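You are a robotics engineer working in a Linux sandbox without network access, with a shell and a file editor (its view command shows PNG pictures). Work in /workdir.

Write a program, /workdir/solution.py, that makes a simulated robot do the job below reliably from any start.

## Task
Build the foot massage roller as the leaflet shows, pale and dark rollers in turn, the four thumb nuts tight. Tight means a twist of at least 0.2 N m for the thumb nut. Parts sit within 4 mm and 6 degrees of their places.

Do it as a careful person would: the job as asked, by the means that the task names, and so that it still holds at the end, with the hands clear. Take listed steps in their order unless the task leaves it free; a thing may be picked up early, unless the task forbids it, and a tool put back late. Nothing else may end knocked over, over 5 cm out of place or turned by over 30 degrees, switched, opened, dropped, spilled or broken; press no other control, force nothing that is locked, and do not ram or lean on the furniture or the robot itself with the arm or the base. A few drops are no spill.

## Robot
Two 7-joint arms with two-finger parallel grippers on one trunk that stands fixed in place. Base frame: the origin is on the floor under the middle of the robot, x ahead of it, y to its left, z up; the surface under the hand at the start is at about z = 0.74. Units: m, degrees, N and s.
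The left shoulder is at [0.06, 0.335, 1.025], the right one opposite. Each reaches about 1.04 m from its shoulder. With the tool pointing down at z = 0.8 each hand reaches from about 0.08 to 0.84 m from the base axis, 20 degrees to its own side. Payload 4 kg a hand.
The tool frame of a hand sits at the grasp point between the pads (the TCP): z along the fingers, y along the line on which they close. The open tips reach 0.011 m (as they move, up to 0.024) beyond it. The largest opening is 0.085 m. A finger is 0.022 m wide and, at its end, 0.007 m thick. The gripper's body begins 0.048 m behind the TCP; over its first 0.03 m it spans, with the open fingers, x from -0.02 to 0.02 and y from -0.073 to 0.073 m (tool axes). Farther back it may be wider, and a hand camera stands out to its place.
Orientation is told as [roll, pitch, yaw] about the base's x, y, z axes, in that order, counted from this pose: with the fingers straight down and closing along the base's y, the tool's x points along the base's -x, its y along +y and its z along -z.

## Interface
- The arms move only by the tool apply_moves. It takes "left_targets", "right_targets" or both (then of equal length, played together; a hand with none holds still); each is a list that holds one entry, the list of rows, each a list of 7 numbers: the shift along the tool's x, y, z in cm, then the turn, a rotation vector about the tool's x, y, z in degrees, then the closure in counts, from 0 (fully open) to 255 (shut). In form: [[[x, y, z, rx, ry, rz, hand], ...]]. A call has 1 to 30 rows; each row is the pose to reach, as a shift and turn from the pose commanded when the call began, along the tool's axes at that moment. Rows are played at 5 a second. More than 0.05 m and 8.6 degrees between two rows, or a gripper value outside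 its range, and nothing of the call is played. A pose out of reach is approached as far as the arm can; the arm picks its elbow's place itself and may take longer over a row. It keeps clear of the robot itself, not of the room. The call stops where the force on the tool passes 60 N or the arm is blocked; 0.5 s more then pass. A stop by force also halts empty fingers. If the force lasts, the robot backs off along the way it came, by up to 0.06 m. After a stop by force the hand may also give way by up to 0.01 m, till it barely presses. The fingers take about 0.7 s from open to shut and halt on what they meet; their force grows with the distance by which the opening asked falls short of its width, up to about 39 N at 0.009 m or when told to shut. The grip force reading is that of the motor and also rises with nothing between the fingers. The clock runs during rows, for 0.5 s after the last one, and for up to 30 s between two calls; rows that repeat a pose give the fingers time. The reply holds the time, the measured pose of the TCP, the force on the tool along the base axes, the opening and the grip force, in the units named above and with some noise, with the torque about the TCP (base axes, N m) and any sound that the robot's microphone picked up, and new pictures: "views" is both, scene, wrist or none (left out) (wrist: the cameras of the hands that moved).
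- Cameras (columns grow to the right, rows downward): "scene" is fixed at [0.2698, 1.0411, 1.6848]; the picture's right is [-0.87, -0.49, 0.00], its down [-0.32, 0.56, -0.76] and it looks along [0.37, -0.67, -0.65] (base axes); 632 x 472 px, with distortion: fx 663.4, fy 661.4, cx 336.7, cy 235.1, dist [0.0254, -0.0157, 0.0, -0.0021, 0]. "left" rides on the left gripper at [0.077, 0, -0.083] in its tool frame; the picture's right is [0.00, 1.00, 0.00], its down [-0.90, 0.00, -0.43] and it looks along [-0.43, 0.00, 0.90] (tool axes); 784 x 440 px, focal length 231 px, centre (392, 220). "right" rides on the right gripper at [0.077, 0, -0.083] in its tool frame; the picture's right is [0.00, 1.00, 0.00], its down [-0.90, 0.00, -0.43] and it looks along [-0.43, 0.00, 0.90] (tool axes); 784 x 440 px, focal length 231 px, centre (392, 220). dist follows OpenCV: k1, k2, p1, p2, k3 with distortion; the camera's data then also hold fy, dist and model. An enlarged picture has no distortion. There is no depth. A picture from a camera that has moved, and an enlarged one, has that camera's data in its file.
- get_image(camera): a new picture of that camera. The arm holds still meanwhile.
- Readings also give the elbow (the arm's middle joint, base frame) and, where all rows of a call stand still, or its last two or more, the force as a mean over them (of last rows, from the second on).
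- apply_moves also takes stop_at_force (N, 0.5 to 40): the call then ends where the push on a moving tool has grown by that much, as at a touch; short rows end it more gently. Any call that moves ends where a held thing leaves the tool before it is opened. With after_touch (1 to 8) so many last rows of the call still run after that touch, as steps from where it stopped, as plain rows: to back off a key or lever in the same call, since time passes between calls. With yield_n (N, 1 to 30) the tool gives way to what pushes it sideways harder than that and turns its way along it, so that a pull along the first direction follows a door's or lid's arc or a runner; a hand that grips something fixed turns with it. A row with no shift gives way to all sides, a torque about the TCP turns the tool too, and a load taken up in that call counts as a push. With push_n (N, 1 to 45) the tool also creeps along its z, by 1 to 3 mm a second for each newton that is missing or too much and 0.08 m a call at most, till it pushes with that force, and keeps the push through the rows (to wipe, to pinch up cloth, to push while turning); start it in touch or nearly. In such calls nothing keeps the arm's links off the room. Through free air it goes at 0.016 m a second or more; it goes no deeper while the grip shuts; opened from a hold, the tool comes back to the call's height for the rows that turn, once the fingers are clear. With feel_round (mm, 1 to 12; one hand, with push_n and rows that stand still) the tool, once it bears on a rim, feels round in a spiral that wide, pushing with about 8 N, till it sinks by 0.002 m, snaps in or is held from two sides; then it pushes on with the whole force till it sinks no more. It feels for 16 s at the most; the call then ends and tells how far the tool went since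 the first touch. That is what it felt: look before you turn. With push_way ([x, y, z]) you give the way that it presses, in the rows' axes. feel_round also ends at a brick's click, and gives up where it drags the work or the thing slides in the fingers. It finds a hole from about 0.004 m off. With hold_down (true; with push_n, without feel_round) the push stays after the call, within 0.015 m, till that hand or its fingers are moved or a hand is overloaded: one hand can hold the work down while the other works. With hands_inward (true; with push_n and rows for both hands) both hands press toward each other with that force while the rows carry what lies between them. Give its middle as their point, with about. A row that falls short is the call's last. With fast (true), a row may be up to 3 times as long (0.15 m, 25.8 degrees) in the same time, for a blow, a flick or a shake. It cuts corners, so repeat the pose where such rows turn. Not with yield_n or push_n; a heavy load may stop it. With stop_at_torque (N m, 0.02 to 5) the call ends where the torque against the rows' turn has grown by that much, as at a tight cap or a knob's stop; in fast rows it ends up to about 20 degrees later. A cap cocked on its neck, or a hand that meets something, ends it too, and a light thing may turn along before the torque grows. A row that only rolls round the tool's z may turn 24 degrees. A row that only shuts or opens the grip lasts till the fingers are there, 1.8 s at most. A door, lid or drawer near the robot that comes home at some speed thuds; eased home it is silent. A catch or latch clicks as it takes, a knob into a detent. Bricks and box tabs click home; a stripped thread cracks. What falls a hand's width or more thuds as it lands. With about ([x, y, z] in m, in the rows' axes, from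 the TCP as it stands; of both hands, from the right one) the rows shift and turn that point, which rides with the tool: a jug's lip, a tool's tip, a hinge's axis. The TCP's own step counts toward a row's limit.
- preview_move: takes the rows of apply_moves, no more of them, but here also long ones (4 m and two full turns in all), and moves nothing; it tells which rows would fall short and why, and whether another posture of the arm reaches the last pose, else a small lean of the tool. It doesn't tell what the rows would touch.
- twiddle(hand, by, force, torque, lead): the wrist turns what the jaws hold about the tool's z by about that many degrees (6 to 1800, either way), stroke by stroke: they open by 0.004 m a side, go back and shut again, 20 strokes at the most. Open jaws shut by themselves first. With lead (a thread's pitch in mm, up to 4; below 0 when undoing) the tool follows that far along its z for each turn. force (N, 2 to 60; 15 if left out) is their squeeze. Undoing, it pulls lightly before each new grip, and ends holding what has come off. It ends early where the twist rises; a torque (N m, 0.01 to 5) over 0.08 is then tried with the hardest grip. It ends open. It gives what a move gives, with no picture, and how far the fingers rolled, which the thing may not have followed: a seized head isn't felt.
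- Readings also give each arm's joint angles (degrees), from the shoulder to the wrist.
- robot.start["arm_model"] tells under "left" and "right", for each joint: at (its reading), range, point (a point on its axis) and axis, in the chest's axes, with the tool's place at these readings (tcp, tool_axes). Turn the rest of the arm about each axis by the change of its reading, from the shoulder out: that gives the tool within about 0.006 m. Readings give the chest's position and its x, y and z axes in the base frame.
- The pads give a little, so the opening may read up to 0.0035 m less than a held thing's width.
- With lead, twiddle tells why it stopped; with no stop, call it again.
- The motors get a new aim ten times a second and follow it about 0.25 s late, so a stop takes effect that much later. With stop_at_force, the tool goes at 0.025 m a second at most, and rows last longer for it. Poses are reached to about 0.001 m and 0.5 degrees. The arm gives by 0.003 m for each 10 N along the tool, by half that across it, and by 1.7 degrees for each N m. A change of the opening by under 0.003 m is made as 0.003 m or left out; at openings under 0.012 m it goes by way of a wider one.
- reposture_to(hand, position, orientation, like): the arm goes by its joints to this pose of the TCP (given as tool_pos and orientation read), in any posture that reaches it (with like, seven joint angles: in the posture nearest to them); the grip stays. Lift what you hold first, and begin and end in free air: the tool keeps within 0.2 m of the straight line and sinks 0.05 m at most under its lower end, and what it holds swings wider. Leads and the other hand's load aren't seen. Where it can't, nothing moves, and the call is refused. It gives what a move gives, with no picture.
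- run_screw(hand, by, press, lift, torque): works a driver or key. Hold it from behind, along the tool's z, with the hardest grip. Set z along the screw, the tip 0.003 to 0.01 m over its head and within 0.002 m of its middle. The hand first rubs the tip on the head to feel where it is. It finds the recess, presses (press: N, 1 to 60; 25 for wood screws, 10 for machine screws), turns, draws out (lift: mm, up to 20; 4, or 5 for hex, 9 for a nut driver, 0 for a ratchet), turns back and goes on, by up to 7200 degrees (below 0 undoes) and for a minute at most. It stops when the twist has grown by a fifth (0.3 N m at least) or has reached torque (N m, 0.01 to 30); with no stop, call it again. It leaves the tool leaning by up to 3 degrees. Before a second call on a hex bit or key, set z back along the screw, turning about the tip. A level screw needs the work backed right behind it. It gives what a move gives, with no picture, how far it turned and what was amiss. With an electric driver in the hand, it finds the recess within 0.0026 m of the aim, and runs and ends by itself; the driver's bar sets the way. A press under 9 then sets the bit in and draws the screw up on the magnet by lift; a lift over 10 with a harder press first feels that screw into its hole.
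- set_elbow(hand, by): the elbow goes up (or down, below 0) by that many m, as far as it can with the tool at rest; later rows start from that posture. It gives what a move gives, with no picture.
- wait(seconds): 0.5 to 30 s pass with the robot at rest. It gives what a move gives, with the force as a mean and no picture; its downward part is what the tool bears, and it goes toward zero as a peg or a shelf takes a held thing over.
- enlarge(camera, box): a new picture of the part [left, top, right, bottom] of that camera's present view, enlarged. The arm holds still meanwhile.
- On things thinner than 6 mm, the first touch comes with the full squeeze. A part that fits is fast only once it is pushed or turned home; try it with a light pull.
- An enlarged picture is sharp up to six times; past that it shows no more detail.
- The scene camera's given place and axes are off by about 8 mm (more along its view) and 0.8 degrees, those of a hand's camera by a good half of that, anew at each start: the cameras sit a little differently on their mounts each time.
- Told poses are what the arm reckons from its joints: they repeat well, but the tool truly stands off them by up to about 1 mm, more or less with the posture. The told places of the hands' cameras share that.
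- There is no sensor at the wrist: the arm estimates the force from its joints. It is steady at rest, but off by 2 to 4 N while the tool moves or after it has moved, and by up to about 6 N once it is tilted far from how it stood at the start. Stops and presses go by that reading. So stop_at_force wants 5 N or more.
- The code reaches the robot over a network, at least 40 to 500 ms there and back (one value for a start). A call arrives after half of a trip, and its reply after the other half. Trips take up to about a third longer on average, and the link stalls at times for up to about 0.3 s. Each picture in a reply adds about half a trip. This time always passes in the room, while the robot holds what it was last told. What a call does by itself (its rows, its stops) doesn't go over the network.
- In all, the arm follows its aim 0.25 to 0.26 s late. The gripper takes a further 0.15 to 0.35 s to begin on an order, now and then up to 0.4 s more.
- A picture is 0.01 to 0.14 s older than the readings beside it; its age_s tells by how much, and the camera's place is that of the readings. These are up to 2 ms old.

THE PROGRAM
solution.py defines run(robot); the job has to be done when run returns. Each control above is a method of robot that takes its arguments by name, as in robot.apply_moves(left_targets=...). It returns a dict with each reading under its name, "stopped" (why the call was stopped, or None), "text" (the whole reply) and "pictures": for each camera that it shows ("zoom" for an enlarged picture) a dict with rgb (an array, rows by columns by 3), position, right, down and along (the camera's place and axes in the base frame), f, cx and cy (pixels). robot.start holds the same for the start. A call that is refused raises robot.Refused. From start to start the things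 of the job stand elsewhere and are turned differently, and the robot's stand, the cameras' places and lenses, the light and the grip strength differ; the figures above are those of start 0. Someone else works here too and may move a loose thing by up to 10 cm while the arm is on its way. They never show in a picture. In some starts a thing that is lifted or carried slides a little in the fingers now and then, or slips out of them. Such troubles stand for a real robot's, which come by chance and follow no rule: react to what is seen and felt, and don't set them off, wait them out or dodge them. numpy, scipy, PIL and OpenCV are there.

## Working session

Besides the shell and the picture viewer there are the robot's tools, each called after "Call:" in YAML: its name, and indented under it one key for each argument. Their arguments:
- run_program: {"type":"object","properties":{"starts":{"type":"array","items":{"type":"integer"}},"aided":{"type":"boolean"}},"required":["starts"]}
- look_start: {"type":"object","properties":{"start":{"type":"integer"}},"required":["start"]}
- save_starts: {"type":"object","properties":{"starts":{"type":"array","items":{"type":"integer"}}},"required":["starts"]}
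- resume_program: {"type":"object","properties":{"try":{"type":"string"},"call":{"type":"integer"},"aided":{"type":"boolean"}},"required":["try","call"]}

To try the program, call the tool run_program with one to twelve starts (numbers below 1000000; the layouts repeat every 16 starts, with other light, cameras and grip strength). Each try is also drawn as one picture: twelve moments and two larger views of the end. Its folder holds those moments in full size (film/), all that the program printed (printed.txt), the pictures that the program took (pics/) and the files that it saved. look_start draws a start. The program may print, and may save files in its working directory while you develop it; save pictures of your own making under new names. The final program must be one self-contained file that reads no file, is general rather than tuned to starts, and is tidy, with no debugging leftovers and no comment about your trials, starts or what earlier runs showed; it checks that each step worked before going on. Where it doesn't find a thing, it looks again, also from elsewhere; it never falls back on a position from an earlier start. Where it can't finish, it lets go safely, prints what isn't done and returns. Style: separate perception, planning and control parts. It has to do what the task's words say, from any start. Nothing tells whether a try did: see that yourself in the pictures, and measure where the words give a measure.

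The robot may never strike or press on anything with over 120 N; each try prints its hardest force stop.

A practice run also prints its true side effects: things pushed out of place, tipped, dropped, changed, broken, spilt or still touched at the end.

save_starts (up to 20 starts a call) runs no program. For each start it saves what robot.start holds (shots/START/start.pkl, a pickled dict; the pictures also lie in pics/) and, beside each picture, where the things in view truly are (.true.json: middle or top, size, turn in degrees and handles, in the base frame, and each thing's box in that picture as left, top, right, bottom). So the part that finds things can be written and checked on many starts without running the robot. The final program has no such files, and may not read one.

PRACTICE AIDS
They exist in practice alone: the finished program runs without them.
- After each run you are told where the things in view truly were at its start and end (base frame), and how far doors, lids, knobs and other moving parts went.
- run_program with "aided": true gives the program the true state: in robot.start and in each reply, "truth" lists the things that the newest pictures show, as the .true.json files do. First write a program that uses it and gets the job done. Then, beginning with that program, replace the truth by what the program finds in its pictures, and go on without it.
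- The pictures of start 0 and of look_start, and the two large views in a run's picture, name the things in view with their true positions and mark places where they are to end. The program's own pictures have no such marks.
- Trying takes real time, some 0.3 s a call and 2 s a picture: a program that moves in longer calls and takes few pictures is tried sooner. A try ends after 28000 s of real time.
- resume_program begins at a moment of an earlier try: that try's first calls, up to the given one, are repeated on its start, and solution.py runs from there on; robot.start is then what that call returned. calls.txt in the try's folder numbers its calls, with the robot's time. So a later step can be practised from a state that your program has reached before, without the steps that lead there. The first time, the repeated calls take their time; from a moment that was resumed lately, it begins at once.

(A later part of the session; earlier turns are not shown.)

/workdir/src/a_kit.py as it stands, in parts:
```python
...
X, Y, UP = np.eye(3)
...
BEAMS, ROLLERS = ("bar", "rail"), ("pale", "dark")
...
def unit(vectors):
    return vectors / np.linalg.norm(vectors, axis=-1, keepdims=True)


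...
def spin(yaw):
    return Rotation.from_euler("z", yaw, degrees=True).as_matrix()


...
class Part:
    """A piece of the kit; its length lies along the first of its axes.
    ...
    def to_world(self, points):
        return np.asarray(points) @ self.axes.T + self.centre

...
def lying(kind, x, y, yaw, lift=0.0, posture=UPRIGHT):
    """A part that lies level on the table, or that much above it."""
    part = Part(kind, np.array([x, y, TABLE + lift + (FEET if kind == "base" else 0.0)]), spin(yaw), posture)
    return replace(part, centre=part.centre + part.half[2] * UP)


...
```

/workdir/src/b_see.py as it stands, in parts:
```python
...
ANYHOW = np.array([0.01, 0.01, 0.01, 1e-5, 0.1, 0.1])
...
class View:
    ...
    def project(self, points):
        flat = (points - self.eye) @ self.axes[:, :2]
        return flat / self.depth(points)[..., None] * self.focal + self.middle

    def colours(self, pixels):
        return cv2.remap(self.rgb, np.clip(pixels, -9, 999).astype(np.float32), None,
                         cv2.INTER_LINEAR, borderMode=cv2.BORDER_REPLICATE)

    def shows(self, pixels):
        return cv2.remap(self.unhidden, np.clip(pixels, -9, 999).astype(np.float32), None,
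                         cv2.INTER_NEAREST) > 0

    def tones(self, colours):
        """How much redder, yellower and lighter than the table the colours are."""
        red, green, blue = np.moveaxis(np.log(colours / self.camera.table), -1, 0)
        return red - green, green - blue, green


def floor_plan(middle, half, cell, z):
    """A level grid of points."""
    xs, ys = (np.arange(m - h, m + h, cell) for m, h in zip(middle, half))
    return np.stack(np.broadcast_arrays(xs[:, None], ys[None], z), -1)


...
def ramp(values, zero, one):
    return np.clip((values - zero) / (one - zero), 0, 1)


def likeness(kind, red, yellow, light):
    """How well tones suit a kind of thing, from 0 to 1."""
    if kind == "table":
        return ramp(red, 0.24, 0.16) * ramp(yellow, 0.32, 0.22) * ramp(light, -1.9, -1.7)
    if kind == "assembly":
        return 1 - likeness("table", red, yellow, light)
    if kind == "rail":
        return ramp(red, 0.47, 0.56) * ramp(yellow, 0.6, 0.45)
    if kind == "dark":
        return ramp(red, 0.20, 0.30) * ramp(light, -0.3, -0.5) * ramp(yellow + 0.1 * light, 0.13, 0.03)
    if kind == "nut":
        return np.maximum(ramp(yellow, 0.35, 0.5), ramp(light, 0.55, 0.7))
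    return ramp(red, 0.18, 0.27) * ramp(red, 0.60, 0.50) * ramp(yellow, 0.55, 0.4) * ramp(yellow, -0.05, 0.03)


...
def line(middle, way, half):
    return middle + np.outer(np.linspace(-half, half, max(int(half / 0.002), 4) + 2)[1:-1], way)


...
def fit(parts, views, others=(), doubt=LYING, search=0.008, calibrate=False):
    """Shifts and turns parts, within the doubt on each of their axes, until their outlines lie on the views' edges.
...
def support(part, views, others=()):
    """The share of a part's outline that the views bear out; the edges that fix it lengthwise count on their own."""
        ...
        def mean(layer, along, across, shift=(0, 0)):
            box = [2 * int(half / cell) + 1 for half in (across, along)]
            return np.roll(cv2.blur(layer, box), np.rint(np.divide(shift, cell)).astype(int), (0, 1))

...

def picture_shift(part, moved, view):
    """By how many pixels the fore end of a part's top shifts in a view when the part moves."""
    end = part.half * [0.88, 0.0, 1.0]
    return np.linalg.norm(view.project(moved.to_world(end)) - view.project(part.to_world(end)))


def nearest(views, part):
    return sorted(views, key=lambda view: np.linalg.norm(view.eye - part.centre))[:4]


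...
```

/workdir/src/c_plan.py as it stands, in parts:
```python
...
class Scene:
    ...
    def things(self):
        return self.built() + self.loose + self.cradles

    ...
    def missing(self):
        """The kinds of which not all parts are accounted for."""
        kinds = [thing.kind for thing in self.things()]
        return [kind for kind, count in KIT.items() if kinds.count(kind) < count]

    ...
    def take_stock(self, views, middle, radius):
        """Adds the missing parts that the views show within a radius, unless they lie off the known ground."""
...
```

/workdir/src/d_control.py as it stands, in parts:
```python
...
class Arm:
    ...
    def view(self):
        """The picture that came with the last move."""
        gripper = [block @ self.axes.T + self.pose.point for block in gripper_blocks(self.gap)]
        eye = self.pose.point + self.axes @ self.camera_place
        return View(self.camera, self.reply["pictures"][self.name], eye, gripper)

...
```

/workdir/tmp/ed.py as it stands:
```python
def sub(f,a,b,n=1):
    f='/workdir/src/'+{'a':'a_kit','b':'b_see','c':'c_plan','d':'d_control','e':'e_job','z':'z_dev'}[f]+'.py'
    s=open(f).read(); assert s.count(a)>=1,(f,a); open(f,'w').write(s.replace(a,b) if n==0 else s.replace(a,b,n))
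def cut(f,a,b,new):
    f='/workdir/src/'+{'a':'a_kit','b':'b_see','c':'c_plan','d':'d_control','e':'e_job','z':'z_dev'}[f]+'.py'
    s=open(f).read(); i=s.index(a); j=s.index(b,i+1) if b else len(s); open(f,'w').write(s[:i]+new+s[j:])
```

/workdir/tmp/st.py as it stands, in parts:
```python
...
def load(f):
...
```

```bash
cd /workdir/tmp; cat > t53.py <<'E'
from st import *
import time
def refit(part,views,others):
    others=[o for o in others if o is not part]
    trials=[]
    for along,dz,tilt in product((-0.03,-0.015,0,0.015,0.03),(-0.014,0,0.014),(-16,0,16)):
        axes=spin(part.yaw)@Rotation.from_euler('y',tilt,degrees=True).as_matrix()
        t=Part(part.kind,part.centre+along*spin(part.yaw)[:,0]+dz*UP,axes)
        fit([t],views,others,ANYHOW,0.008); trials.append((support(t,views,others),t))
    trials.sort(key=lambda x:-x[0]); return trials
for f in sorted(glob.glob('stock/'+sys.argv[1]+'*')):
    s,V,m,r,T=load(f); n=len(s.loose)
    if not set(s.missing())&set(ROLLERS): continue
    s.take_stock(V,m,r)
    for p in s.loose[n:]:
        if p.kind not in ROLLERS: continue
        t=min([t for k,t in T if k==p.kind],key=lambda t:np.linalg.norm(t['centre']-p.centre)); t0=time.time()
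        R=refit(p,nearest(V,p),s.things())
        print(f[6:-4],p.kind,f"true tilt {t['tilt']} sup {support(p,nearest(V,p),s.things()):.2f} err{(p.centre-t['centre'])*1000} {time.time()-t0:.0f}s",*[f"| {a:.2f} {q.tilt:.0f} {(q.centre-t['centre'])*1000}" for a,q in R[:3]])
E
time python3 t53.py 04
```

```text
042_start203_225 pale true tilt 95 sup 0.66 err[-0.6 -0.   1.2] 2s | 0.68 20 [-0.7  0.   1.5] | 0.68 20 [-0.7  0.   1.6] | 0.66 21 [-0.8  0.   1.7]
042_start203_234 pale true tilt 95 sup 0.49 err[ -1.2  -2.2 -13.8] 2s | 0.60 17 [-0.4 -0.8 -1.6] | 0.59 11 [-0.2 -1.9 -5.5] | 0.58 16 [-0.3 -1.1 -2.6]
042_start203_244 pale true tilt 95 sup 0.64 err[-0.1  0.3  1.9] 2s | 0.65 17 [-0.1  0.2  1.8] | 0.65 21 [0.  0.4 1.3] | 0.58 17 [ 0.8  0.2 -1.5]
042_start203_284 pale true tilt 94 sup 0.50 err[ -1.2  -2.1 -13.2] 2s | 0.55 21 [-1.3 -0.3  0.3] | 0.54 9 [-1.  -2.2 -7.5] | 0.53 3 [-28.7  11.7 -11.9]
042_start203_294 pale true tilt 94 sup 0.51 err[-0.9  0.4  3.7] 2s | 0.67 21 [-0.2  0.2  1.4] | 0.62 18 [ 0.4 -0.  -0.4] | 0.54 15 [-0.6  0.2  2.6]
043_start202_142 pale true tilt 158 sup 0.73 err[ 1.   0.9 -0.1] 2s | 0.74 11 [ 1.   0.9 -0.1] | 0.73 11 [ 1.   0.9 -0.2] | 0.72 12 [0.9 0.9 0.4]
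043_start202_180 pale true tilt 25 sup 0.41 err[-14.9   2.2  -4. ] 2s | 0.67 19 [ 2.9  1.3 -1.1] | 0.66 24 [1.9 1.2 0.8] | 0.64 23 [2.1 1.3 0.5]
043_start202_191 pale true tilt 25 sup 0.60 err[ 1.9  0.9 -2.1] 2s | 0.61 22 [ 1.3  1.1 -1.3] | 0.61 22 [ 1.2  1.  -1.1] | 0.61 20 [ 1.7  1.2 -1.6]
043_start202_230 pale true tilt 24 sup 0.67 err[0.5 1.6 2. ] 2s | 0.73 4 [0.3 1.3 1.7] | 0.71 9 [ 0.7  0.7 -0.4] | 0.70 10 [ 0.9  1.  -1.4]
043_start202_264 dark true tilt 28 sup 0.52 err[-3.8 10.3 16.6] 2s | 0.63 18 [-2.   3.7  6.1] | 0.60 10 [-4.   6.4 11.6] | 0.55 8 [-3.7  9.3 15.9]
043_start204_162 pale true tilt 0 sup 0.65 err[-0.6  0.   0.2] 2s | 0.66 2 [-0.6 -0.   0.3] | 0.64 6 [-0.3 -0.1  1. ] | 0.64 1 [-0.8 -0.  -0.3]
043_start204_203 pale true tilt 135 sup 0.63 err[-1.1  0.7 -1.2] 2s | 0.66 5 [-1.1  1.2 -0.8] | 0.65 5 [-1.2  0.8 -1.3] | 0.65 3 [-18.4   1.9   2. ]
043_start204_243 pale true tilt 113 sup 0.58 err[-1.   0.  -2.8] 2s | 0.70 1 [-0.3  0.4 -0. ] | 0.70 1 [-0.5  0.4 -0.4] | 0.68 4 [-0.9  0.4 -0.7]
043_start204_261 dark true tilt 67 sup 0.67 err[0.  1.2 0.5] 2s | 0.71 8 [23.4  0.8  0.5] | 0.71 3 [0.3 1.4 3.8] | 0.70 1 [0.4 0.9 2.7]
043_start204_301 dark true tilt 0 sup 0.71 err[ 0.4 -0.2  1.8] 2s | 0.73 20 [11.3  0.5 -5.5] | 0.72 2 [ 0.4 -0.2  1.9] | 0.71 4 [ 0.5 -0.3  2.1]
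043_start207_156 pale true tilt 23 sup 0.60 err[-7.   0.9 -2. ] 2s | 0.67 1 [-23.6   0.1   1.5] | 0.66 1 [-23.6   0.4   2. ] | 0.65 8 [23.3  1.3  0.5]
043_start207_201 pale true tilt 18 sup 0.58 err[-9.7  0.1  4.3] 2s | 0.63 7 [0.7 1.9 2.6] | 0.63 4 [0.7 1.6 2.1] | 0.60 3 [-9.7  0.1  4.4]
043_start207_268 pale true tilt 62 sup 0.69 err[-0.2  0.8  1.7] 2s | 0.69 7 [-0.2  0.9  1.9] | 0.69 6 [-0.2  0.9  1.7] | 0.69 5 [-0.2  1.   0.8]
043_start207_338 dark true tilt 5 sup 0.54 err[ -4.1  -3.2 -25.5] 2s | 0.78 15 [-31.9   0.1 -41.2] | 0.73 12 [-32.   -1.3 -29.5] | 0.72 4 [-32.2  -0.5 -29.3]
043_start208_161 pale true tilt 158 sup 0.44 err[40.4  6.9  3.5] 2s | 0.67 16 [24.2  3.7 -1.8] | 0.64 17 [24.2  4.1 -0.9] | 0.63 18 [24.4  3.8 -0.6]
043_start209_182 pale true tilt 45 sup 0.51 err[-0.2  0.6 -0.5] 2s | 0.56 1 [-0.3  1.1 -0.7] | 0.54 17 [-27.7  -7.5 -12.8] | 0.54 10 [-27.3  -7.8 -15.5]
043_start209_222 pale true tilt 0 sup 0.59 err[-0.2 -0.   0.5] 2s | 0.62 3 [-18.4  -0.2   2.1] | 0.61 2 [-30.8  -0.5   0.5] | 0.61 7 [-1.2 -0.2 -0.8]
043_start209_263 pale true tilt 104 sup 0.88 err[-0.8 -1.3 -1. ] 2s | 0.90 1 [-0.8 -1.3 -1.1] | 0.89 1 [-0.8 -1.3 -1.1] | 0.89 1 [-0.8 -1.3 -1.2]
043_start211_205 pale true tilt 45 sup 0.56 err[-7.3  0.4 -3.9] 2s | 0.67 2 [-23.8  -0.2   2.3] | 0.67 7 [-25.8  -0.5  -2.2] | 0.66 7 [-25.7  -0.7  -2.5]
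043_start211_249 pale true tilt 82 sup 0.69 err[-0.2 -0.1 -1. ] 2s | 0.76 1 [-0.3  1.2  1.1] | 0.75 0 [-0.3  0.3  0.5] | 0.74 5 [-0.3  1.9  2. ]
real	2m9.546s
user	2m11.940s
sys	0m1.952s
```

```bash
cd /workdir/tmp; cat > t54.py <<'E'
from st import *
rows=[]
for c in sys.argv[1:]:
    s,V,m,r,T=load(f'stock/{c}.pkl'); t=[t for k,t in T if k in ROLLERS][0]; print(c,{k:v for k,v in t.items() if k in('centre','yaw','tilt','size')})
    p=Part('pale',np.array(t['centre']),np.eye(3)); ims=[]
    for v in nearest(V,p):
        im=cv2.resize(np.clip(v.rgb,0,255).astype(np.uint8),None,fx=3,fy=3,interpolation=cv2.INTER_CUBIC)
        u=np.clip(v.project(p.centre),(70,70),(784-70,440-70)).astype(int)*3
        ims.append(im[u[1]-200:u[1]+200,u[0]-200:u[0]+200,::-1])
    rows.append(np.hstack(ims))
cv2.imwrite('a.png',np.vstack(rows))
E
python3 t54.py 043_start207_156 043_start208_161 043_start207_338
```

```text
043_start207_156 {'centre': [0.651, 0.151, 0.782], 'size': [0.028, 0.13, 0.028], 'yaw': -89.0, 'tilt': 23}
043_start208_161 {'centre': [0.65, 0.142, 0.792], 'size': [0.028, 0.13, 0.028], 'yaw': 99.0, 'tilt': 158}
043_start207_338 {'centre': [0.656, 0.016, 0.798], 'size': [0.028, 0.13, 0.028], 'yaw': -83.0, 'tilt': 5}
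```

View /workdir/tmp/a.png

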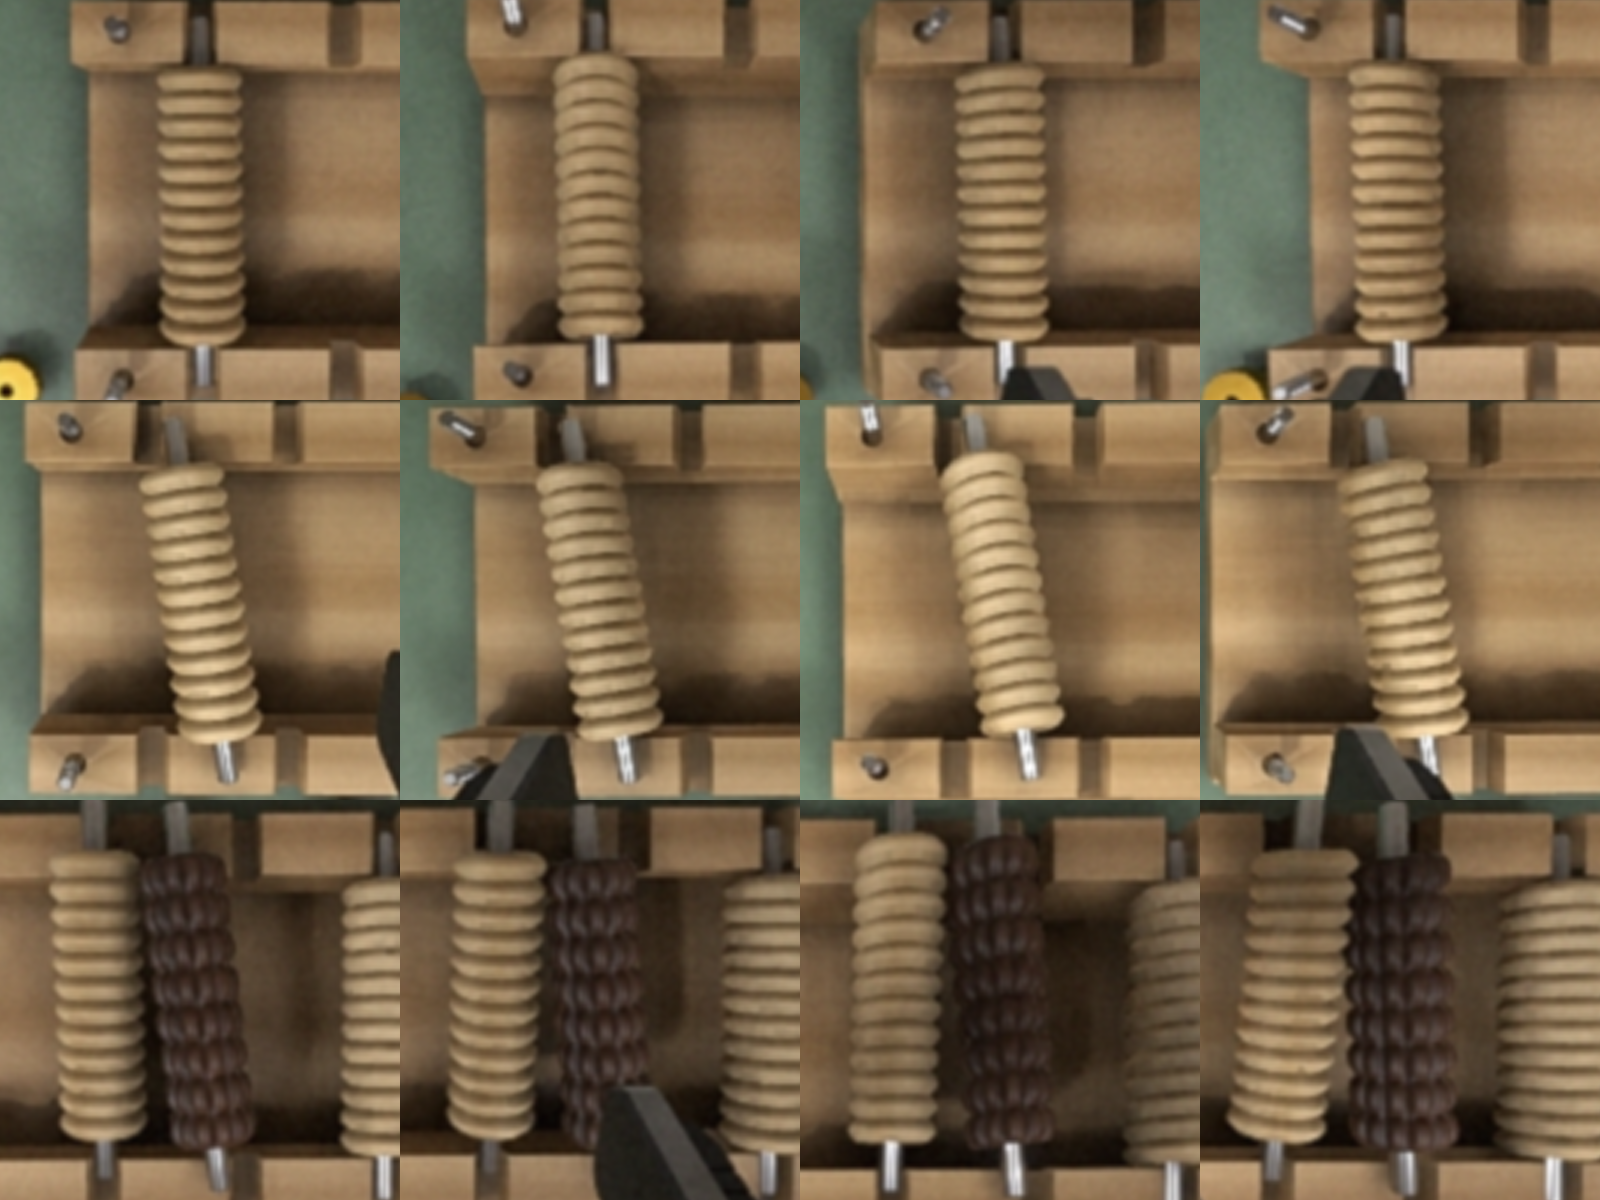

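```bash
cd /workdir/tmp; cat > t55.py <<'E'
from st import *
np.set_printoptions(precision=2)
for c in ['042_start203_225','043_start202_142','043_start204_162','043_start209_182','043_start209_263','043_start204_301','043_start204_261','043_start207_268','043_start211_249']:
    s,V,m,r,T=load(f'stock/{c}.pkl'); n=len(s.loose); s.take_stock(V,m,r); p=s.loose[n]; print(c,p.kind)
    for v in nearest(V,p)[:3]:
        P=p.to_world(np.outer([-0.072,-0.060,-0.054,-0.04,0.04,0.054,0.060,0.072],X)); t=np.array(v.tones(v.colours(v.project(P)[None])))[:,0]
        print('   r',t[0],'y',t[1],'l',t[2])
E
python3 t55.py
```

```text
042_start203_225 pale
   r [0.48 0.32 0.33 0.35 0.34 0.2  0.22 0.06] y [ 0.31  0.03  0.11  0.19  0.18 -0.12 -0.09  0.06] l [-0.97 -0.81 -0.32  0.07  0.17 -0.19 -0.28 -0.64]
   r [0.49 0.32 0.32 0.33 0.32 0.21 0.21 0.  ] y [ 0.37 -0.01  0.07  0.15  0.15 -0.11 -0.09  0.03] l [-0.99 -0.69 -0.29  0.18  0.34 -0.22 -0.15 -0.26]
   r [ 0.34  0.22  0.18  0.34  0.37  0.22  0.22 -0.02] y [ 0.12 -0.11 -0.16  0.17  0.23 -0.08 -0.08  0.02] l [ 0.21 -0.34  0.02  0.15 -0.01 -0.3  -0.18 -0.01]
043_start202_142 pale
   r [0.36 0.27 0.19 0.28 0.35 0.23 0.21 0.36] y [ 0.13 -0.08 -0.16  0.08  0.21 -0.07 -0.09  0.16] l [-0.29 -0.46  0.06  0.44  0.02 -0.23 -0.08  0.18]
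   r [0.21 0.34 0.28 0.34 0.29 0.22 0.23 0.35] y [ 0.06  0.02  0.03  0.19  0.08 -0.08 -0.08  0.17] l [-1.18 -0.83  0.2   0.    0.44 -0.24 -0.26  0.18]
   r [0.32 0.27 0.21 0.28 0.32 0.22 0.24 0.38] y [ 0.09 -0.05 -0.14  0.07  0.14 -0.07 -0.08  0.19] l [ 0.27 -0.61 -0.22  0.44  0.24 -0.33 -0.16  0.2 ]
043_start204_162 pale
   r [0.14 0.15 0.15 0.32 0.4  0.24 0.23 0.35] y [ 0.01 -0.18 -0.16  0.13  0.29 -0.06 -0.08  0.24] l [ 0.21  0.46  0.48  0.44 -0.15 -0.2  -0.03 -0.72]
   r [0.38 0.15 0.15 0.39 0.31 0.33 0.21 0.16] y [ 0.17 -0.18 -0.18  0.26  0.14  0.1  -0.1   0.09] l [ 0.1   0.75  0.63 -0.05  0.37 -0.07  0.04 -0.54]
   r [0.27 0.15 0.14 0.37 0.31 0.23 0.22 0.28] y [ 0.07 -0.17 -0.17  0.23  0.12 -0.05 -0.06  0.24] l [ 0.18  0.52  0.64 -0.06  0.14 -0.33 -0.21 -1.01]
043_start209_182 pale
   r [0.17 0.16 0.16 0.34 0.34 0.22 0.21 0.32] y [ 0.02 -0.16 -0.16  0.18  0.17 -0.08 -0.09  0.15] l [-0.02  0.46  0.6   0.2   0.15 -0.07  0.07 -0.46]
   r [0.1  0.19 0.2  0.32 0.36 0.22 0.23 0.35] y [-0.04 -0.13 -0.11  0.12  0.22 -0.07 -0.08  0.15] l [ 0.03 -0.07 -0.21  0.35  0.03 -0.24 -0.1  -0.1 ]
   r [0.36 0.16 0.15 0.4  0.32 0.29 0.21 0.25] y [ 0.14 -0.15 -0.15  0.29  0.14  0.03 -0.09  0.14] l [ 0.13  0.53  0.57 -0.26  0.2  -0.21 -0.12 -0.38]
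043_start209_263 pale
   r [ 0.03  0.15  0.15  0.32  0.31  0.16  0.19 -0.01] y [-0.04 -0.17 -0.16  0.16  0.12 -0.03 -0.07  0.02] l [-0.16  0.41  0.51  0.09  0.14 -0.27 -0.17 -0.28]
   r [0.05 0.16 0.16 0.3  0.33 0.2  0.2  0.01] y [-0.06 -0.16 -0.16  0.07  0.15 -0.05 -0.06 -0.01] l [ 0.09  0.39  0.52  0.28 -0.   -0.31 -0.18 -0.17]
   r [ 0.02  0.16  0.16  0.32  0.27  0.27  0.18 -0.02] y [-0.01 -0.15 -0.17  0.11  0.07  0.04 -0.09  0.03] l [-0.06  0.71  0.62  0.19  0.37 -0.2  -0.09 -0.13]
043_start204_301 dark
   r [0.19 0.19 0.18 0.5  0.49 0.26 0.24 0.32] y [ 0.43 -0.15 -0.17  0.2   0.   -0.04 -0.06  0.21] l [-1.18  0.13  0.25 -1.02 -1.   -0.23 -0.06 -0.81]
   r [0.32 0.16 0.16 0.5  0.51 0.25 0.19 0.12] y [ 0.08 -0.18 -0.17  0.07  0.12 -0.08 -0.11  0.1 ] l [ 0.1   0.65  0.58 -0.83 -1.14 -0.33  0.08 -0.78]
   r [0.22 0.25 0.17 0.54 0.37 0.24 0.21 0.22] y [-0.04  0.03 -0.14  0.17 -0.03 -0.07 -0.07  0.23] l [-0.55 -0.53  0.44 -1.12 -0.63 -0.27 -0.1  -0.94]
043_start204_261 dark
   r [0.12 0.15 0.14 0.55 0.38 0.25 0.23 0.16] y [-0.   -0.18 -0.2   0.16 -0.03 -0.03 -0.07  0.11] l [-0.16  0.63  0.78 -1.24 -0.34 -0.34 -0.12 -1.  ]
   r [0.24 0.21 0.24 0.27 0.44 0.33 0.32 0.3 ] y [ 0.04  0.1   0.03 -0.04 -0.01  0.    0.06  0.21] l [-1.19 -1.18 -1.12 -1.15 -0.55 -0.73 -0.71 -1.1 ]
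   r [0.37 0.15 0.14 0.55 0.52 0.32 0.24 0.19] y [ 0.16 -0.18 -0.18  0.1   0.18 -0.05 -0.05  0.19] l [-0.21  0.69  0.66 -1.07 -1.05 -0.59 -0.41 -1.05]
043_start207_268 pale
   r [0.31 0.19 0.19 0.29 0.32 0.22 0.24 0.02] y [ 0.08 -0.13 -0.13  0.09  0.14 -0.07 -0.04  0.01] l [ 0.29  0.18  0.26  0.51  0.18 -0.2  -0.26 -0.19]
   r [0.3  0.31 0.27 0.3  0.29 0.25 0.26 0.01] y [-0.02  0.03  0.   -0.    0.08 -0.11 -0.05 -0.01] l [-1.48 -1.52 -1.51 -1.46  0.37 -0.38 -0.35 -0.17]
   r [ 0.33  0.18  0.17  0.3   0.34  0.25  0.24 -0.  ] y [ 0.12 -0.13 -0.15  0.1   0.17 -0.07 -0.05  0.  ] l [ 0.36  0.16  0.25  0.47  0.   -0.29 -0.13  0.01]
043_start211_249 pale
   r [0.01 0.13 0.14 0.32 0.32 0.17 0.16 0.01] y [-0.03 -0.16 -0.16  0.13  0.11 -0.03 -0.06  0.02] l [ 0.06  0.62  0.69  0.2   0.19 -0.4  -0.19 -0.2 ]
   r [0.02 0.15 0.13 0.3  0.35 0.18 0.17 0.01] y [-0.04 -0.16 -0.17  0.13  0.18 -0.03 -0.06  0.  ] l [ 0.13  0.66  0.75  0.31 -0.16 -0.25 -0.1  -0.22]
   r [0.06 0.14 0.14 0.33 0.31 0.21 0.14 0.01] y [ 0.02 -0.16 -0.17  0.13  0.06  0.01 -0.06  0.01] l [ 0.01  0.76  0.69  0.2   0.02 -0.21 -0.13 -0.11]
```

```bash
cd /workdir/tmp; cat > t53.py <<'E'
from st import *
import time
def axle_share(part,views,others):
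    ends=[]
    for s in (-1,1):
        P=part.to_world(line(s*0.057*X,X,0.007)); vals=[]
        for v in views:
            px=v.project(P)[None]; red,yellow,_=v.tones(v.colours(px))
            vals.append((ramp(yellow,0.02,-0.05)*ramp(red,0.34,0.28)*ramp(red,0.05,0.10))[v.shows(px)])
        vals=np.concatenate(vals); ends.append(vals.sum()/max(len(vals),4))
    return np.mean(ends)
def refit(part,views,others):
    others=[o for o in others if o is not part]
    trials=[]
    for along,dz,tilt in product((-0.04,-0.027,-0.013,0,0.013,0.027,0.04),(-0.014,0,0.014),(-16,0,16)):
        axes=spin(part.yaw)@Rotation.from_euler('y',tilt,degrees=True).as_matrix()
        t=Part(part.kind,part.centre+along*spin(part.yaw)[:,0]+dz*UP,axes)
        fit([t],views,others,ANYHOW,0.008); a,b=support(t,views,others),axle_share(t,views,others); trials.append((a+b,a,b,t))
    trials.sort(key=lambda x:-x[0]); return trials
for f in sorted(glob.glob('stock/'+sys.argv[1]+'*')):
    s,V,m,r,T=load(f); n=len(s.loose)
    if not set(s.missing())&set(ROLLERS): continue
    s.take_stock(V,m,r)
    for p in s.loose[n:]:
        if p.kind not in ROLLERS: continue
        t=min([t for k,t in T if k==p.kind],key=lambda t:np.linalg.norm(t['centre']-p.centre)); t0=time.time()
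        R=refit(p,nearest(V,p),s.things())
        print(f[6:-4],p.kind,f"sup {support(p,nearest(V,p),s.things()):.2f} ax {axle_share(p,nearest(V,p),s.things()):.2f} err{(p.centre-t['centre'])*1000} {time.time()-t0:.0f}s",*[f"| {a:.2f} {b:.2f} {q.tilt:.0f} {(q.centre-t['centre'])*1000}" for _,a,b,q in R[:2]])
E
time python3 t53.py 04
```

```text
042_start203_225 pale sup 0.66 ax 0.76 err[-0.6 -0.   1.2] 3s | 0.68 0.77 20 [-0.7  0.   1.5] | 0.68 0.77 20 [-0.7  0.   1.6]
042_start203_234 pale sup 0.49 ax 0.22 err[ -1.2  -2.2 -13.8] 3s | 0.58 0.63 21 [-0.7 -0.5  0.6] | 0.60 0.50 17 [-0.4 -0.8 -1.6]
042_start203_244 pale sup 0.64 ax 0.73 err[-0.1  0.3  1.9] 3s | 0.65 0.76 21 [0.  0.4 1.3] | 0.65 0.73 17 [-0.1  0.2  1.8]
042_start203_284 pale sup 0.50 ax 0.22 err[ -1.2  -2.1 -13.2] 3s | 0.55 0.64 21 [-1.3 -0.3  0.3] | 0.48 0.54 19 [-1.  -1.1 -0.7]
042_start203_294 pale sup 0.51 ax 0.54 err[-0.9  0.4  3.7] 3s | 0.67 0.78 21 [-0.2  0.2  1.4] | 0.62 0.80 18 [ 0.4 -0.  -0.4]
043_start202_142 pale sup 0.73 ax 0.73 err[ 1.   0.9 -0.1] 3s | 0.69 0.82 9 [ 1.3  0.6 -0.3] | 0.74 0.73 11 [ 1.   0.9 -0.1]
043_start202_180 pale sup 0.41 ax 0.00 err[-14.9   2.2  -4. ] 3s | 0.65 0.62 23 [2.  1.1 0.8] | 0.66 0.60 23 [2.1 1.4 0.5]
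043_start202_191 pale sup 0.60 ax 0.47 err[ 1.9  0.9 -2.1] 3s | 0.60 0.62 24 [ 0.9  1.  -0.3] | 0.61 0.60 22 [ 1.2  1.  -1.1]
043_start202_230 pale sup 0.67 ax 0.74 err[0.5 1.6 2. ] 3s | 0.71 0.93 9 [ 0.7  0.7 -0.4] | 0.70 0.93 10 [ 0.9  1.  -1.4]
043_start202_264 dark sup 0.52 ax 0.40 err[-3.8 10.3 16.6] 3s | 0.60 0.46 10 [-4.   6.4 11.6] | 0.63 0.32 18 [-2.   3.7  6.1]
043_start204_162 pale sup 0.65 ax 0.93 err[-0.6  0.   0.2] 3s | 0.64 0.95 2 [-0.5  0.1  0.8] | 0.66 0.92 2 [-0.6 -0.   0.3]
043_start204_203 pale sup 0.63 ax 0.93 err[-1.1  0.7 -1.2] 3s | 0.66 0.96 5 [-1.1  1.2 -0.8] | 0.64 0.96 4 [-1.1  0.8 -1.2]
043_start204_243 pale sup 0.58 ax 0.66 err[-1.   0.  -2.8] 3s | 0.68 0.93 4 [-0.9  0.4 -0.7] | 0.65 0.97 1 [-0.2  0.1  1. ]
043_start204_261 dark sup 0.67 ax 0.70 err[0.  1.2 0.5] 3s | 0.70 1.00 1 [0.4 0.9 2.7] | 0.71 0.95 3 [0.3 1.4 3.8]
043_start204_301 dark sup 0.71 ax 0.96 err[ 0.4 -0.2  1.8] 3s | 0.71 0.99 1 [0.5 0.1 2.1] | 0.72 0.96 2 [ 0.4 -0.2  1.9]
043_start207_156 pale sup 0.60 ax 0.62 err[-7.   0.9 -2. ] 3s | 0.47 0.75 1 [4.1 1.  2.7] | 0.57 0.57 4 [-7.6  0.5  1.6]
043_start207_201 pale sup 0.58 ax 0.24 err[-9.7  0.1  4.3] 3s | 0.64 0.95 7 [0.7 1.9 2.7] | 0.62 0.97 4 [0.7 1.6 2.1]
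043_start207_268 pale sup 0.69 ax 0.96 err[-0.2  0.8  1.7] 3s | 0.69 0.96 6 [-0.2  0.9  1.7] | 0.69 0.95 7 [-0.2  0.9  1.9]
043_start207_338 dark sup 0.54 ax 0.05 err[ -4.1  -3.2 -25.5] 3s | 0.83 0.08 18 [-32.1   0.5 -41.8] | 0.70 0.16 20 [ 10.5  -2.9 -11.6]
043_start208_161 pale sup 0.44 ax 0.00 err[40.4  6.9  3.5] 4s | 0.67 0.99 2 [ 0.8 -0.   1.7] | 0.69 0.97 2 [ 0.6 -0.2  0.4]
043_start209_182 pale sup 0.51 ax 0.97 err[-0.2  0.6 -0.5] 4s | 0.56 0.95 1 [-0.3  1.1 -0.7] | 0.52 0.97 1 [0.1 0.2 0.1]
043_start209_222 pale sup 0.59 ax 0.97 err[-0.2 -0.   0.5] 4s | 0.58 0.97 1 [-0.3 -0.   0.4] | 0.57 0.96 2 [-0.3  0.1  0.4]
043_start209_263 pale sup 0.88 ax 0.82 err[-0.8 -1.3 -1. ] 3s | 0.90 0.83 1 [-0.8 -1.3 -1.1] | 0.89 0.83 1 [-0.8 -1.3 -1.1]
043_start211_205 pale sup 0.56 ax 0.40 err[-7.3  0.4 -3.9] 3s | 0.58 0.84 2 [0.3 0.1 3.5] | 0.60 0.44 3 [-7.6 -0.2  1.6]
043_start211_249 pale sup 0.69 ax 0.83 err[-0.2 -0.1 -1. ] 3s | 0.75 0.89 0 [-0.3  0.3  0.5] | 0.76 0.87 1 [-0.3  1.2  1.1]
real	2m34.862s
user	2m37.099s
sys	0m1.811s
```

```bash
cd /workdir/tmp; cat > t53.py <<'E'
from st import *
import time
def steel(points,views):
    """How much the points look like bare steel, in the mean over the views that show them."""
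    total,count=0.0,0.3
    for v in views:
        px=v.project(points); red,yellow,_=v.tones(v.colours(px)); shown=v.shows(px)
        total=total+ramp(yellow,0.02,-0.07)*ramp(red,0.34,0.28)*ramp(red,0.05,0.10)*shown; count=count+shown
    return total/count
def axle_share(part,views):
    return steel(part.to_world([line(s*0.057*X,X,0.007) for s in (-1,1)]),views).mean()
def by_axle(roller,views):
    way,side,_=spin(roller.yaw).T; cell=0.001
    along=np.arange(-0.110,0.1101,0.002)
    section=floor_plan((0,0.01),(0.022,0.036),cell,0.0)[...,:2]@np.array([side,UP])+roller.centre
    vol=np.array([cv2.blur(steel(section+a*way,views).astype(np.float32),(5,5)) for a in along])
    from scipy.ndimage import uniform_filter1d
    vol=uniform_filter1d(vol,9,axis=0).reshape(len(along),-1); best=vol.max(1); at=vol.argmax(1)
    out=[]
    k=56
    sc=best[:-k]+best[k:]
    for i in np.argsort(-sc)[:1]:
        a,b=(section.reshape(-1,3)[at[j]]+along[j]*way for j in (i,i+k))
        x=unit(b-a); y=unit(np.cross(UP,x))
        out.append(Part(roller.kind,(a+b)/2,np.column_stack([x,y,np.cross(x,y)])))
    return out[0]
for f in sorted(glob.glob('stock/'+sys.argv[1]+'*')):
    s,V,m,r,T=load(f); n=len(s.loose)
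    if not set(s.missing())&set(ROLLERS): continue
    s.take_stock(V,m,r)
    for p in s.loose[n:]:
        if p.kind not in ROLLERS: continue
        t=min([t for k,t in T if k==p.kind],key=lambda t:np.linalg.norm(t['centre']-p.centre)); t0=time.time(); W=nearest(V,p); O=[o for o in s.things() if o is not p]
        q=by_axle(p,W); u=replace(q); fit([u],W,O,ANYHOW,0.004)
        print(f[6:-4],p.kind,f"{time.time()-t0:.1f}s",*[f"| {support(q,W,O):.2f} {axle_share(q,W):.2f} {q.tilt:.0f} {(q.centre-t['centre'])*1000}" for q in (p,q,u)])
E
time python3 t53.py 04
```

```text
042_start203_225 pale 0.1s | 0.66 0.71 19 [-0.6 -0.   1.2] | 0.54 0.75 17 [-0.2  0.9  1.2] | 0.66 0.71 21 [-0.8  0.1  1.7]
042_start203_234 pale 0.1s | 0.49 0.20 0 [ -1.2  -2.2 -13.8] | 0.28 0.46 28 [-6.8 -4.4 -9.8] | 0.36 0.28 31 [-6.5 -2.5 -9.3]
042_start203_244 pale 0.1s | 0.64 0.66 17 [-0.1  0.3  1.9] | 0.57 0.73 19 [ 0.1  0.7 -0.1] | 0.65 0.68 21 [0.  0.4 1.2]
042_start203_284 pale 0.1s | 0.50 0.20 0 [ -1.2  -2.1 -13.2] | 0.32 0.47 28 [-6.6 -3.9 -9.7] | 0.39 0.24 30 [-6.7 -1.4 -9.1]
042_start203_294 pale 0.1s | 0.51 0.48 12 [-0.9  0.4  3.7] | 0.47 0.78 19 [-0.7  0.9  0.7] | 0.66 0.72 21 [-0.2  0.2  1.4]
043_start202_142 pale 0.1s | 0.73 0.67 11 [ 1.   0.9 -0.1] | 0.30 0.72 10 [-0.6 -0.4  0.9] | 0.73 0.66 11 [1.  0.8 0.1]
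043_start202_180 pale 0.1s | 0.41 0.00 8 [-14.9   2.2  -4. ] | 0.35 0.54 9 [-2.7  6.2 15.5] | 0.41 0.54 11 [-1.   4.3  9.4]
043_start202_191 pale 0.1s | 0.60 0.40 19 [ 1.9  0.9 -2.1] | 0.38 0.55 10 [-4.1  0.8 15.4] | 0.43 0.48 3 [-2.9  0.8 15.4]
043_start202_230 pale 0.1s | 0.67 0.66 0 [0.5 1.6 2. ] | 0.68 0.83 8 [0.4 1.1 1.5] | 0.70 0.80 6 [0.4 1.1 1.2]
043_start202_264 dark 0.1s | 0.52 0.36 1 [-3.8 10.3 16.6] | 0.42 0.53 6 [-8.4  2.8 34.6] | 0.44 0.53 6 [-8.9  2.1 32.5]
043_start204_162 pale 0.1s | 0.65 0.82 2 [-0.6  0.   0.2] | 0.60 0.87 1 [-0.5  0.5  1.7] | 0.65 0.81 2 [-0.6 -0.   0.3]
043_start204_203 pale 0.1s | 0.63 0.82 4 [-1.1  0.7 -1.2] | 0.51 0.87 1 [-1.1  1.2  2.3] | 0.63 0.83 4 [-1.2  0.6 -1.2]
043_start204_243 pale 0.1s | 0.58 0.59 3 [-1.   0.  -2.8] | 0.49 0.88 1 [-1.   0.   3.7] | 0.68 0.72 1 [-0.6  0.4 -0.6]
043_start204_261 dark 0.1s | 0.67 0.62 0 [0.  1.2 0.5] | 0.70 0.88 1 [0.  0.7 3. ] | 0.76 0.88 3 [0.4 1.2 3.6]
043_start204_301 dark 0.1s | 0.71 0.87 2 [ 0.4 -0.2  1.8] | 0.71 0.89 2 [ 0.4 -0.7  3.3] | 0.73 0.87 2 [ 0.4 -0.3  1.9]
043_start207_156 pale 0.1s | 0.60 0.51 3 [-7.   0.9 -2. ] | 0.45 0.83 0 [-1.  1.  4.] | 0.67 0.80 4 [-1.5  0.4 -1.1]
043_start207_201 pale 0.1s | 0.58 0.21 2 [-9.7  0.1  4.3] | 0.61 0.85 6 [0.2 1.5 1.8] | 0.63 0.85 5 [0.6 1.8 2.3]
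043_start207_268 pale 0.1s | 0.69 0.83 6 [-0.2  0.8  1.7] | 0.64 0.88 5 [ 0.2 -0.1  2.2] | 0.71 0.84 6 [-0.2  0.7  2.1]
043_start207_338 dark 0.1s | 0.54 0.04 4 [ -4.1  -3.2 -25.5] | 0.71 0.91 5 [0.3 1.5 1.5] | 0.72 0.91 6 [0.4 1.4 1. ]
043_start208_161 pale 0.1s | 0.44 0.00 1 [40.4  6.9  3.5] | 0.66 0.89 1 [0.8 0.6 2. ] | 0.68 0.88 0 [ 0.7 -0.1  0.7]
043_start209_182 pale 0.1s | 0.51 0.88 1 [-0.2  0.6 -0.5] | 0.50 0.88 0 [-0.2  0.6  1.5] | 0.54 0.87 1 [-0.2  0.8 -0.2]
043_start209_222 pale 0.1s | 0.59 0.86 1 [-0.2 -0.   0.5] | 0.55 0.87 1 [-0.3 -0.5  2. ] | 0.59 0.85 1 [-0.1  0.   0.9]
043_start209_263 pale 0.1s | 0.88 0.72 0 [-0.8 -1.3 -1. ] | 0.57 0.79 1 [-0.8  0.7  3.5] | 0.89 0.72 0 [-0.8 -1.3 -0.8]
043_start211_205 pale 0.1s | 0.56 0.34 0 [-7.3  0.4 -3.9] | 0.43 0.71 2 [-1.3  1.   3.6] | 0.66 0.62 4 [-1.5 -0.2 -1.2]
043_start211_249 pale 0.1s | 0.69 0.74 0 [-0.2 -0.1 -1. ] | 0.66 0.84 1 [-0.2  0.4  2. ] | 0.76 0.80 1 [-0.4  1.1  1.2]
real	1m20.540s
user	1m22.609s
sys	0m2.280s
```

```bash
cd /workdir/tmp; python3 - <<'E'
from ed import *
sub('b','''    if kind == "nut":
        return np.maximum(''','''    if kind == "steel":
        return ramp(red, 0.05, 0.10) * ramp(red, 0.34, 0.28) * ramp(yellow, 0.02, -0.07)
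    if kind == "nut":
        return np.maximum(''')
sub('b','''def picture_shift(''','''def axle_shown(roller, views):
    """The share of a roller's two axle ends at which the views show steel."""
    points = roller.to_world([line(s * 0.057 * X, X, 0.007) for s in (-1, 1)])
    shown = np.array([view.shows(view.project(points)) for view in views])
    steel = np.array([likeness("steel", *view.tones(view.colours(view.project(points)))) for view in views])
    return np.mean((steel * shown).sum(0) / (shown.sum(0) + 0.3))


def tell_roller_slant(roller, views, others):
    """Gives a roller that lies on other parts the place and slant that its edges and its axle bear out best."""
    others = [other for other in others if other is not roller]
    trials = [lying(roller.kind, *roller.to_world(along * X)[:2], roller.yaw, lift)
              for along, lift in product(np.linspace(-0.04, 0.04, 9), (0.020, 0.033, 0.046, 0.059))]
    slants = Rotation.from_rotvec(np.outer((-17, 0, 17), Y), degrees=True).as_matrix()
    trials = [replace(trial, axes=trial.axes @ slant) for trial, slant in product(trials, slants)]
    for trial in trials:
        fit([trial], views, others, ANYHOW)
    best = max(trials, key=lambda trial: support(trial, views, others) + axle_shown(trial, views))
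    roller.centre, roller.axes = best.centre, best.axes


def picture_shift(''')
E
cat > t53.py <<'E'
from st import *
import time
for f in sorted(glob.glob('stock/'+sys.argv[1]+'*')):
    s,V,m,r,T=load(f); n=len(s.loose)
    if not set(s.missing())&set(ROLLERS): continue
    s.take_stock(V,m,r)
    for p in s.loose[n:]:
        if p.kind not in ROLLERS: continue
        t=min([t for k,t in T if k==p.kind],key=lambda t:np.linalg.norm(t['centre']-p.centre)); t0=time.time(); W=nearest(V,p); O=[o for o in s.things() if o is not p]
        q=replace(p); tell_roller_slant(q,W,O)
        print(f[6:-4],p.kind,f"{time.time()-t0:.1f}s",*[f"| {support(q,W,O):.2f} {axle_shown(q,W):.2f} {q.tilt:.0f} {(q.centre-t['centre'])*1000}" for q in (p,q)])
E
time python3 t53.py 04
```

```text
042_start203_225 pale 4.9s | 0.66 0.71 19 [-0.6 -0.   1.2] | 0.68 0.71 20 [-0.7  0.   1.5]
042_start203_234 pale 4.9s | 0.49 0.20 0 [ -1.2  -2.2 -13.8] | 0.58 0.58 21 [-0.7 -0.5  0.6]
042_start203_244 pale 5.1s | 0.64 0.66 17 [-0.1  0.3  1.9] | 0.66 0.72 18 [0.1 0.3 1.4]
042_start203_284 pale 5.0s | 0.50 0.20 0 [ -1.2  -2.1 -13.2] | 0.54 0.59 21 [-1.3 -0.3  0.3]
042_start203_294 pale 5.2s | 0.51 0.48 12 [-0.9  0.4  3.7] | 0.68 0.72 18 [-0.2  0.1  1.3]
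043_start202_142 pale 5.1s | 0.73 0.67 11 [ 1.   0.9 -0.1] | 0.72 0.71 11 [1.1 0.8 0.1]
043_start202_180 pale 5.3s | 0.41 0.00 8 [-14.9   2.2  -4. ] | 0.69 0.55 21 [ 2.6  1.4 -0.5]
043_start202_191 pale 5.3s | 0.60 0.40 19 [ 1.9  0.9 -2.1] | 0.60 0.54 23 [ 0.9  1.  -0.4]
043_start202_230 pale 5.4s | 0.67 0.66 0 [0.5 1.6 2. ] | 0.69 0.80 10 [ 0.5 -0.5 -1.2]
043_start202_264 dark 5.2s | 0.52 0.36 1 [-3.8 10.3 16.6] | 0.58 0.46 12 [-3.1  7.1  9.5]
043_start204_162 pale 5.1s | 0.65 0.82 2 [-0.6  0.   0.2] | 0.64 0.85 1 [-0.6  0.1  0.5]
043_start204_203 pale 5.3s | 0.63 0.82 4 [-1.1  0.7 -1.2] | 0.64 0.85 4 [-1.2  0.8 -1.2]
043_start204_243 pale 5.2s | 0.58 0.59 3 [-1.   0.  -2.8] | 0.67 0.81 4 [-0.9  0.4 -0.7]
043_start204_261 dark 5.0s | 0.67 0.62 0 [0.  1.2 0.5] | 0.69 0.86 3 [0.2 1.5 4.1]
043_start204_301 dark 5.0s | 0.71 0.87 2 [ 0.4 -0.2  1.8] | 0.72 0.87 2 [ 0.4 -0.2  1.9]
043_start207_156 pale 5.1s | 0.60 0.51 3 [-7.   0.9 -2. ] | 0.70 0.74 0 [-2.8  1.3  3.7]
043_start207_201 pale 5.0s | 0.58 0.21 2 [-9.7  0.1  4.3] | 0.63 0.86 4 [0.7 1.6 2.1]
043_start207_268 pale 5.0s | 0.69 0.83 6 [-0.2  0.8  1.7] | 0.69 0.84 6 [-0.1  0.6  2.2]
043_start207_338 dark 5.2s | 0.54 0.04 4 [ -4.1  -3.2 -25.5] | 0.69 0.42 10 [ 0.9 -1.4 -5.8]
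043_start208_161 pale 5.4s | 0.44 0.00 1 [40.4  6.9  3.5] | 0.68 0.88 0 [ 0.7 -0.1  0.5]
043_start209_182 pale 5.3s | 0.51 0.88 1 [-0.2  0.6 -0.5] | 0.51 0.88 1 [-0.1  0.6 -0.2]
043_start209_222 pale 5.3s | 0.59 0.86 1 [-0.2 -0.   0.5] | 0.61 0.85 4 [-0.7 -0.2 -0.4]
043_start209_263 pale 5.6s | 0.88 0.72 0 [-0.8 -1.3 -1. ] | 0.90 0.74 1 [-0.8 -1.3 -1.1]
043_start211_205 pale 5.1s | 0.56 0.34 0 [-7.3  0.4 -3.9] | 0.67 0.65 3 [-1.3 -0.1 -1.3]
043_start211_249 pale 5.4s | 0.69 0.74 0 [-0.2 -0.1 -1. ] | 0.42 0.40 25 [ 0.1  6.6 23.6]
real	3m25.165s
user	3m27.215s
sys	0m2.112s
```

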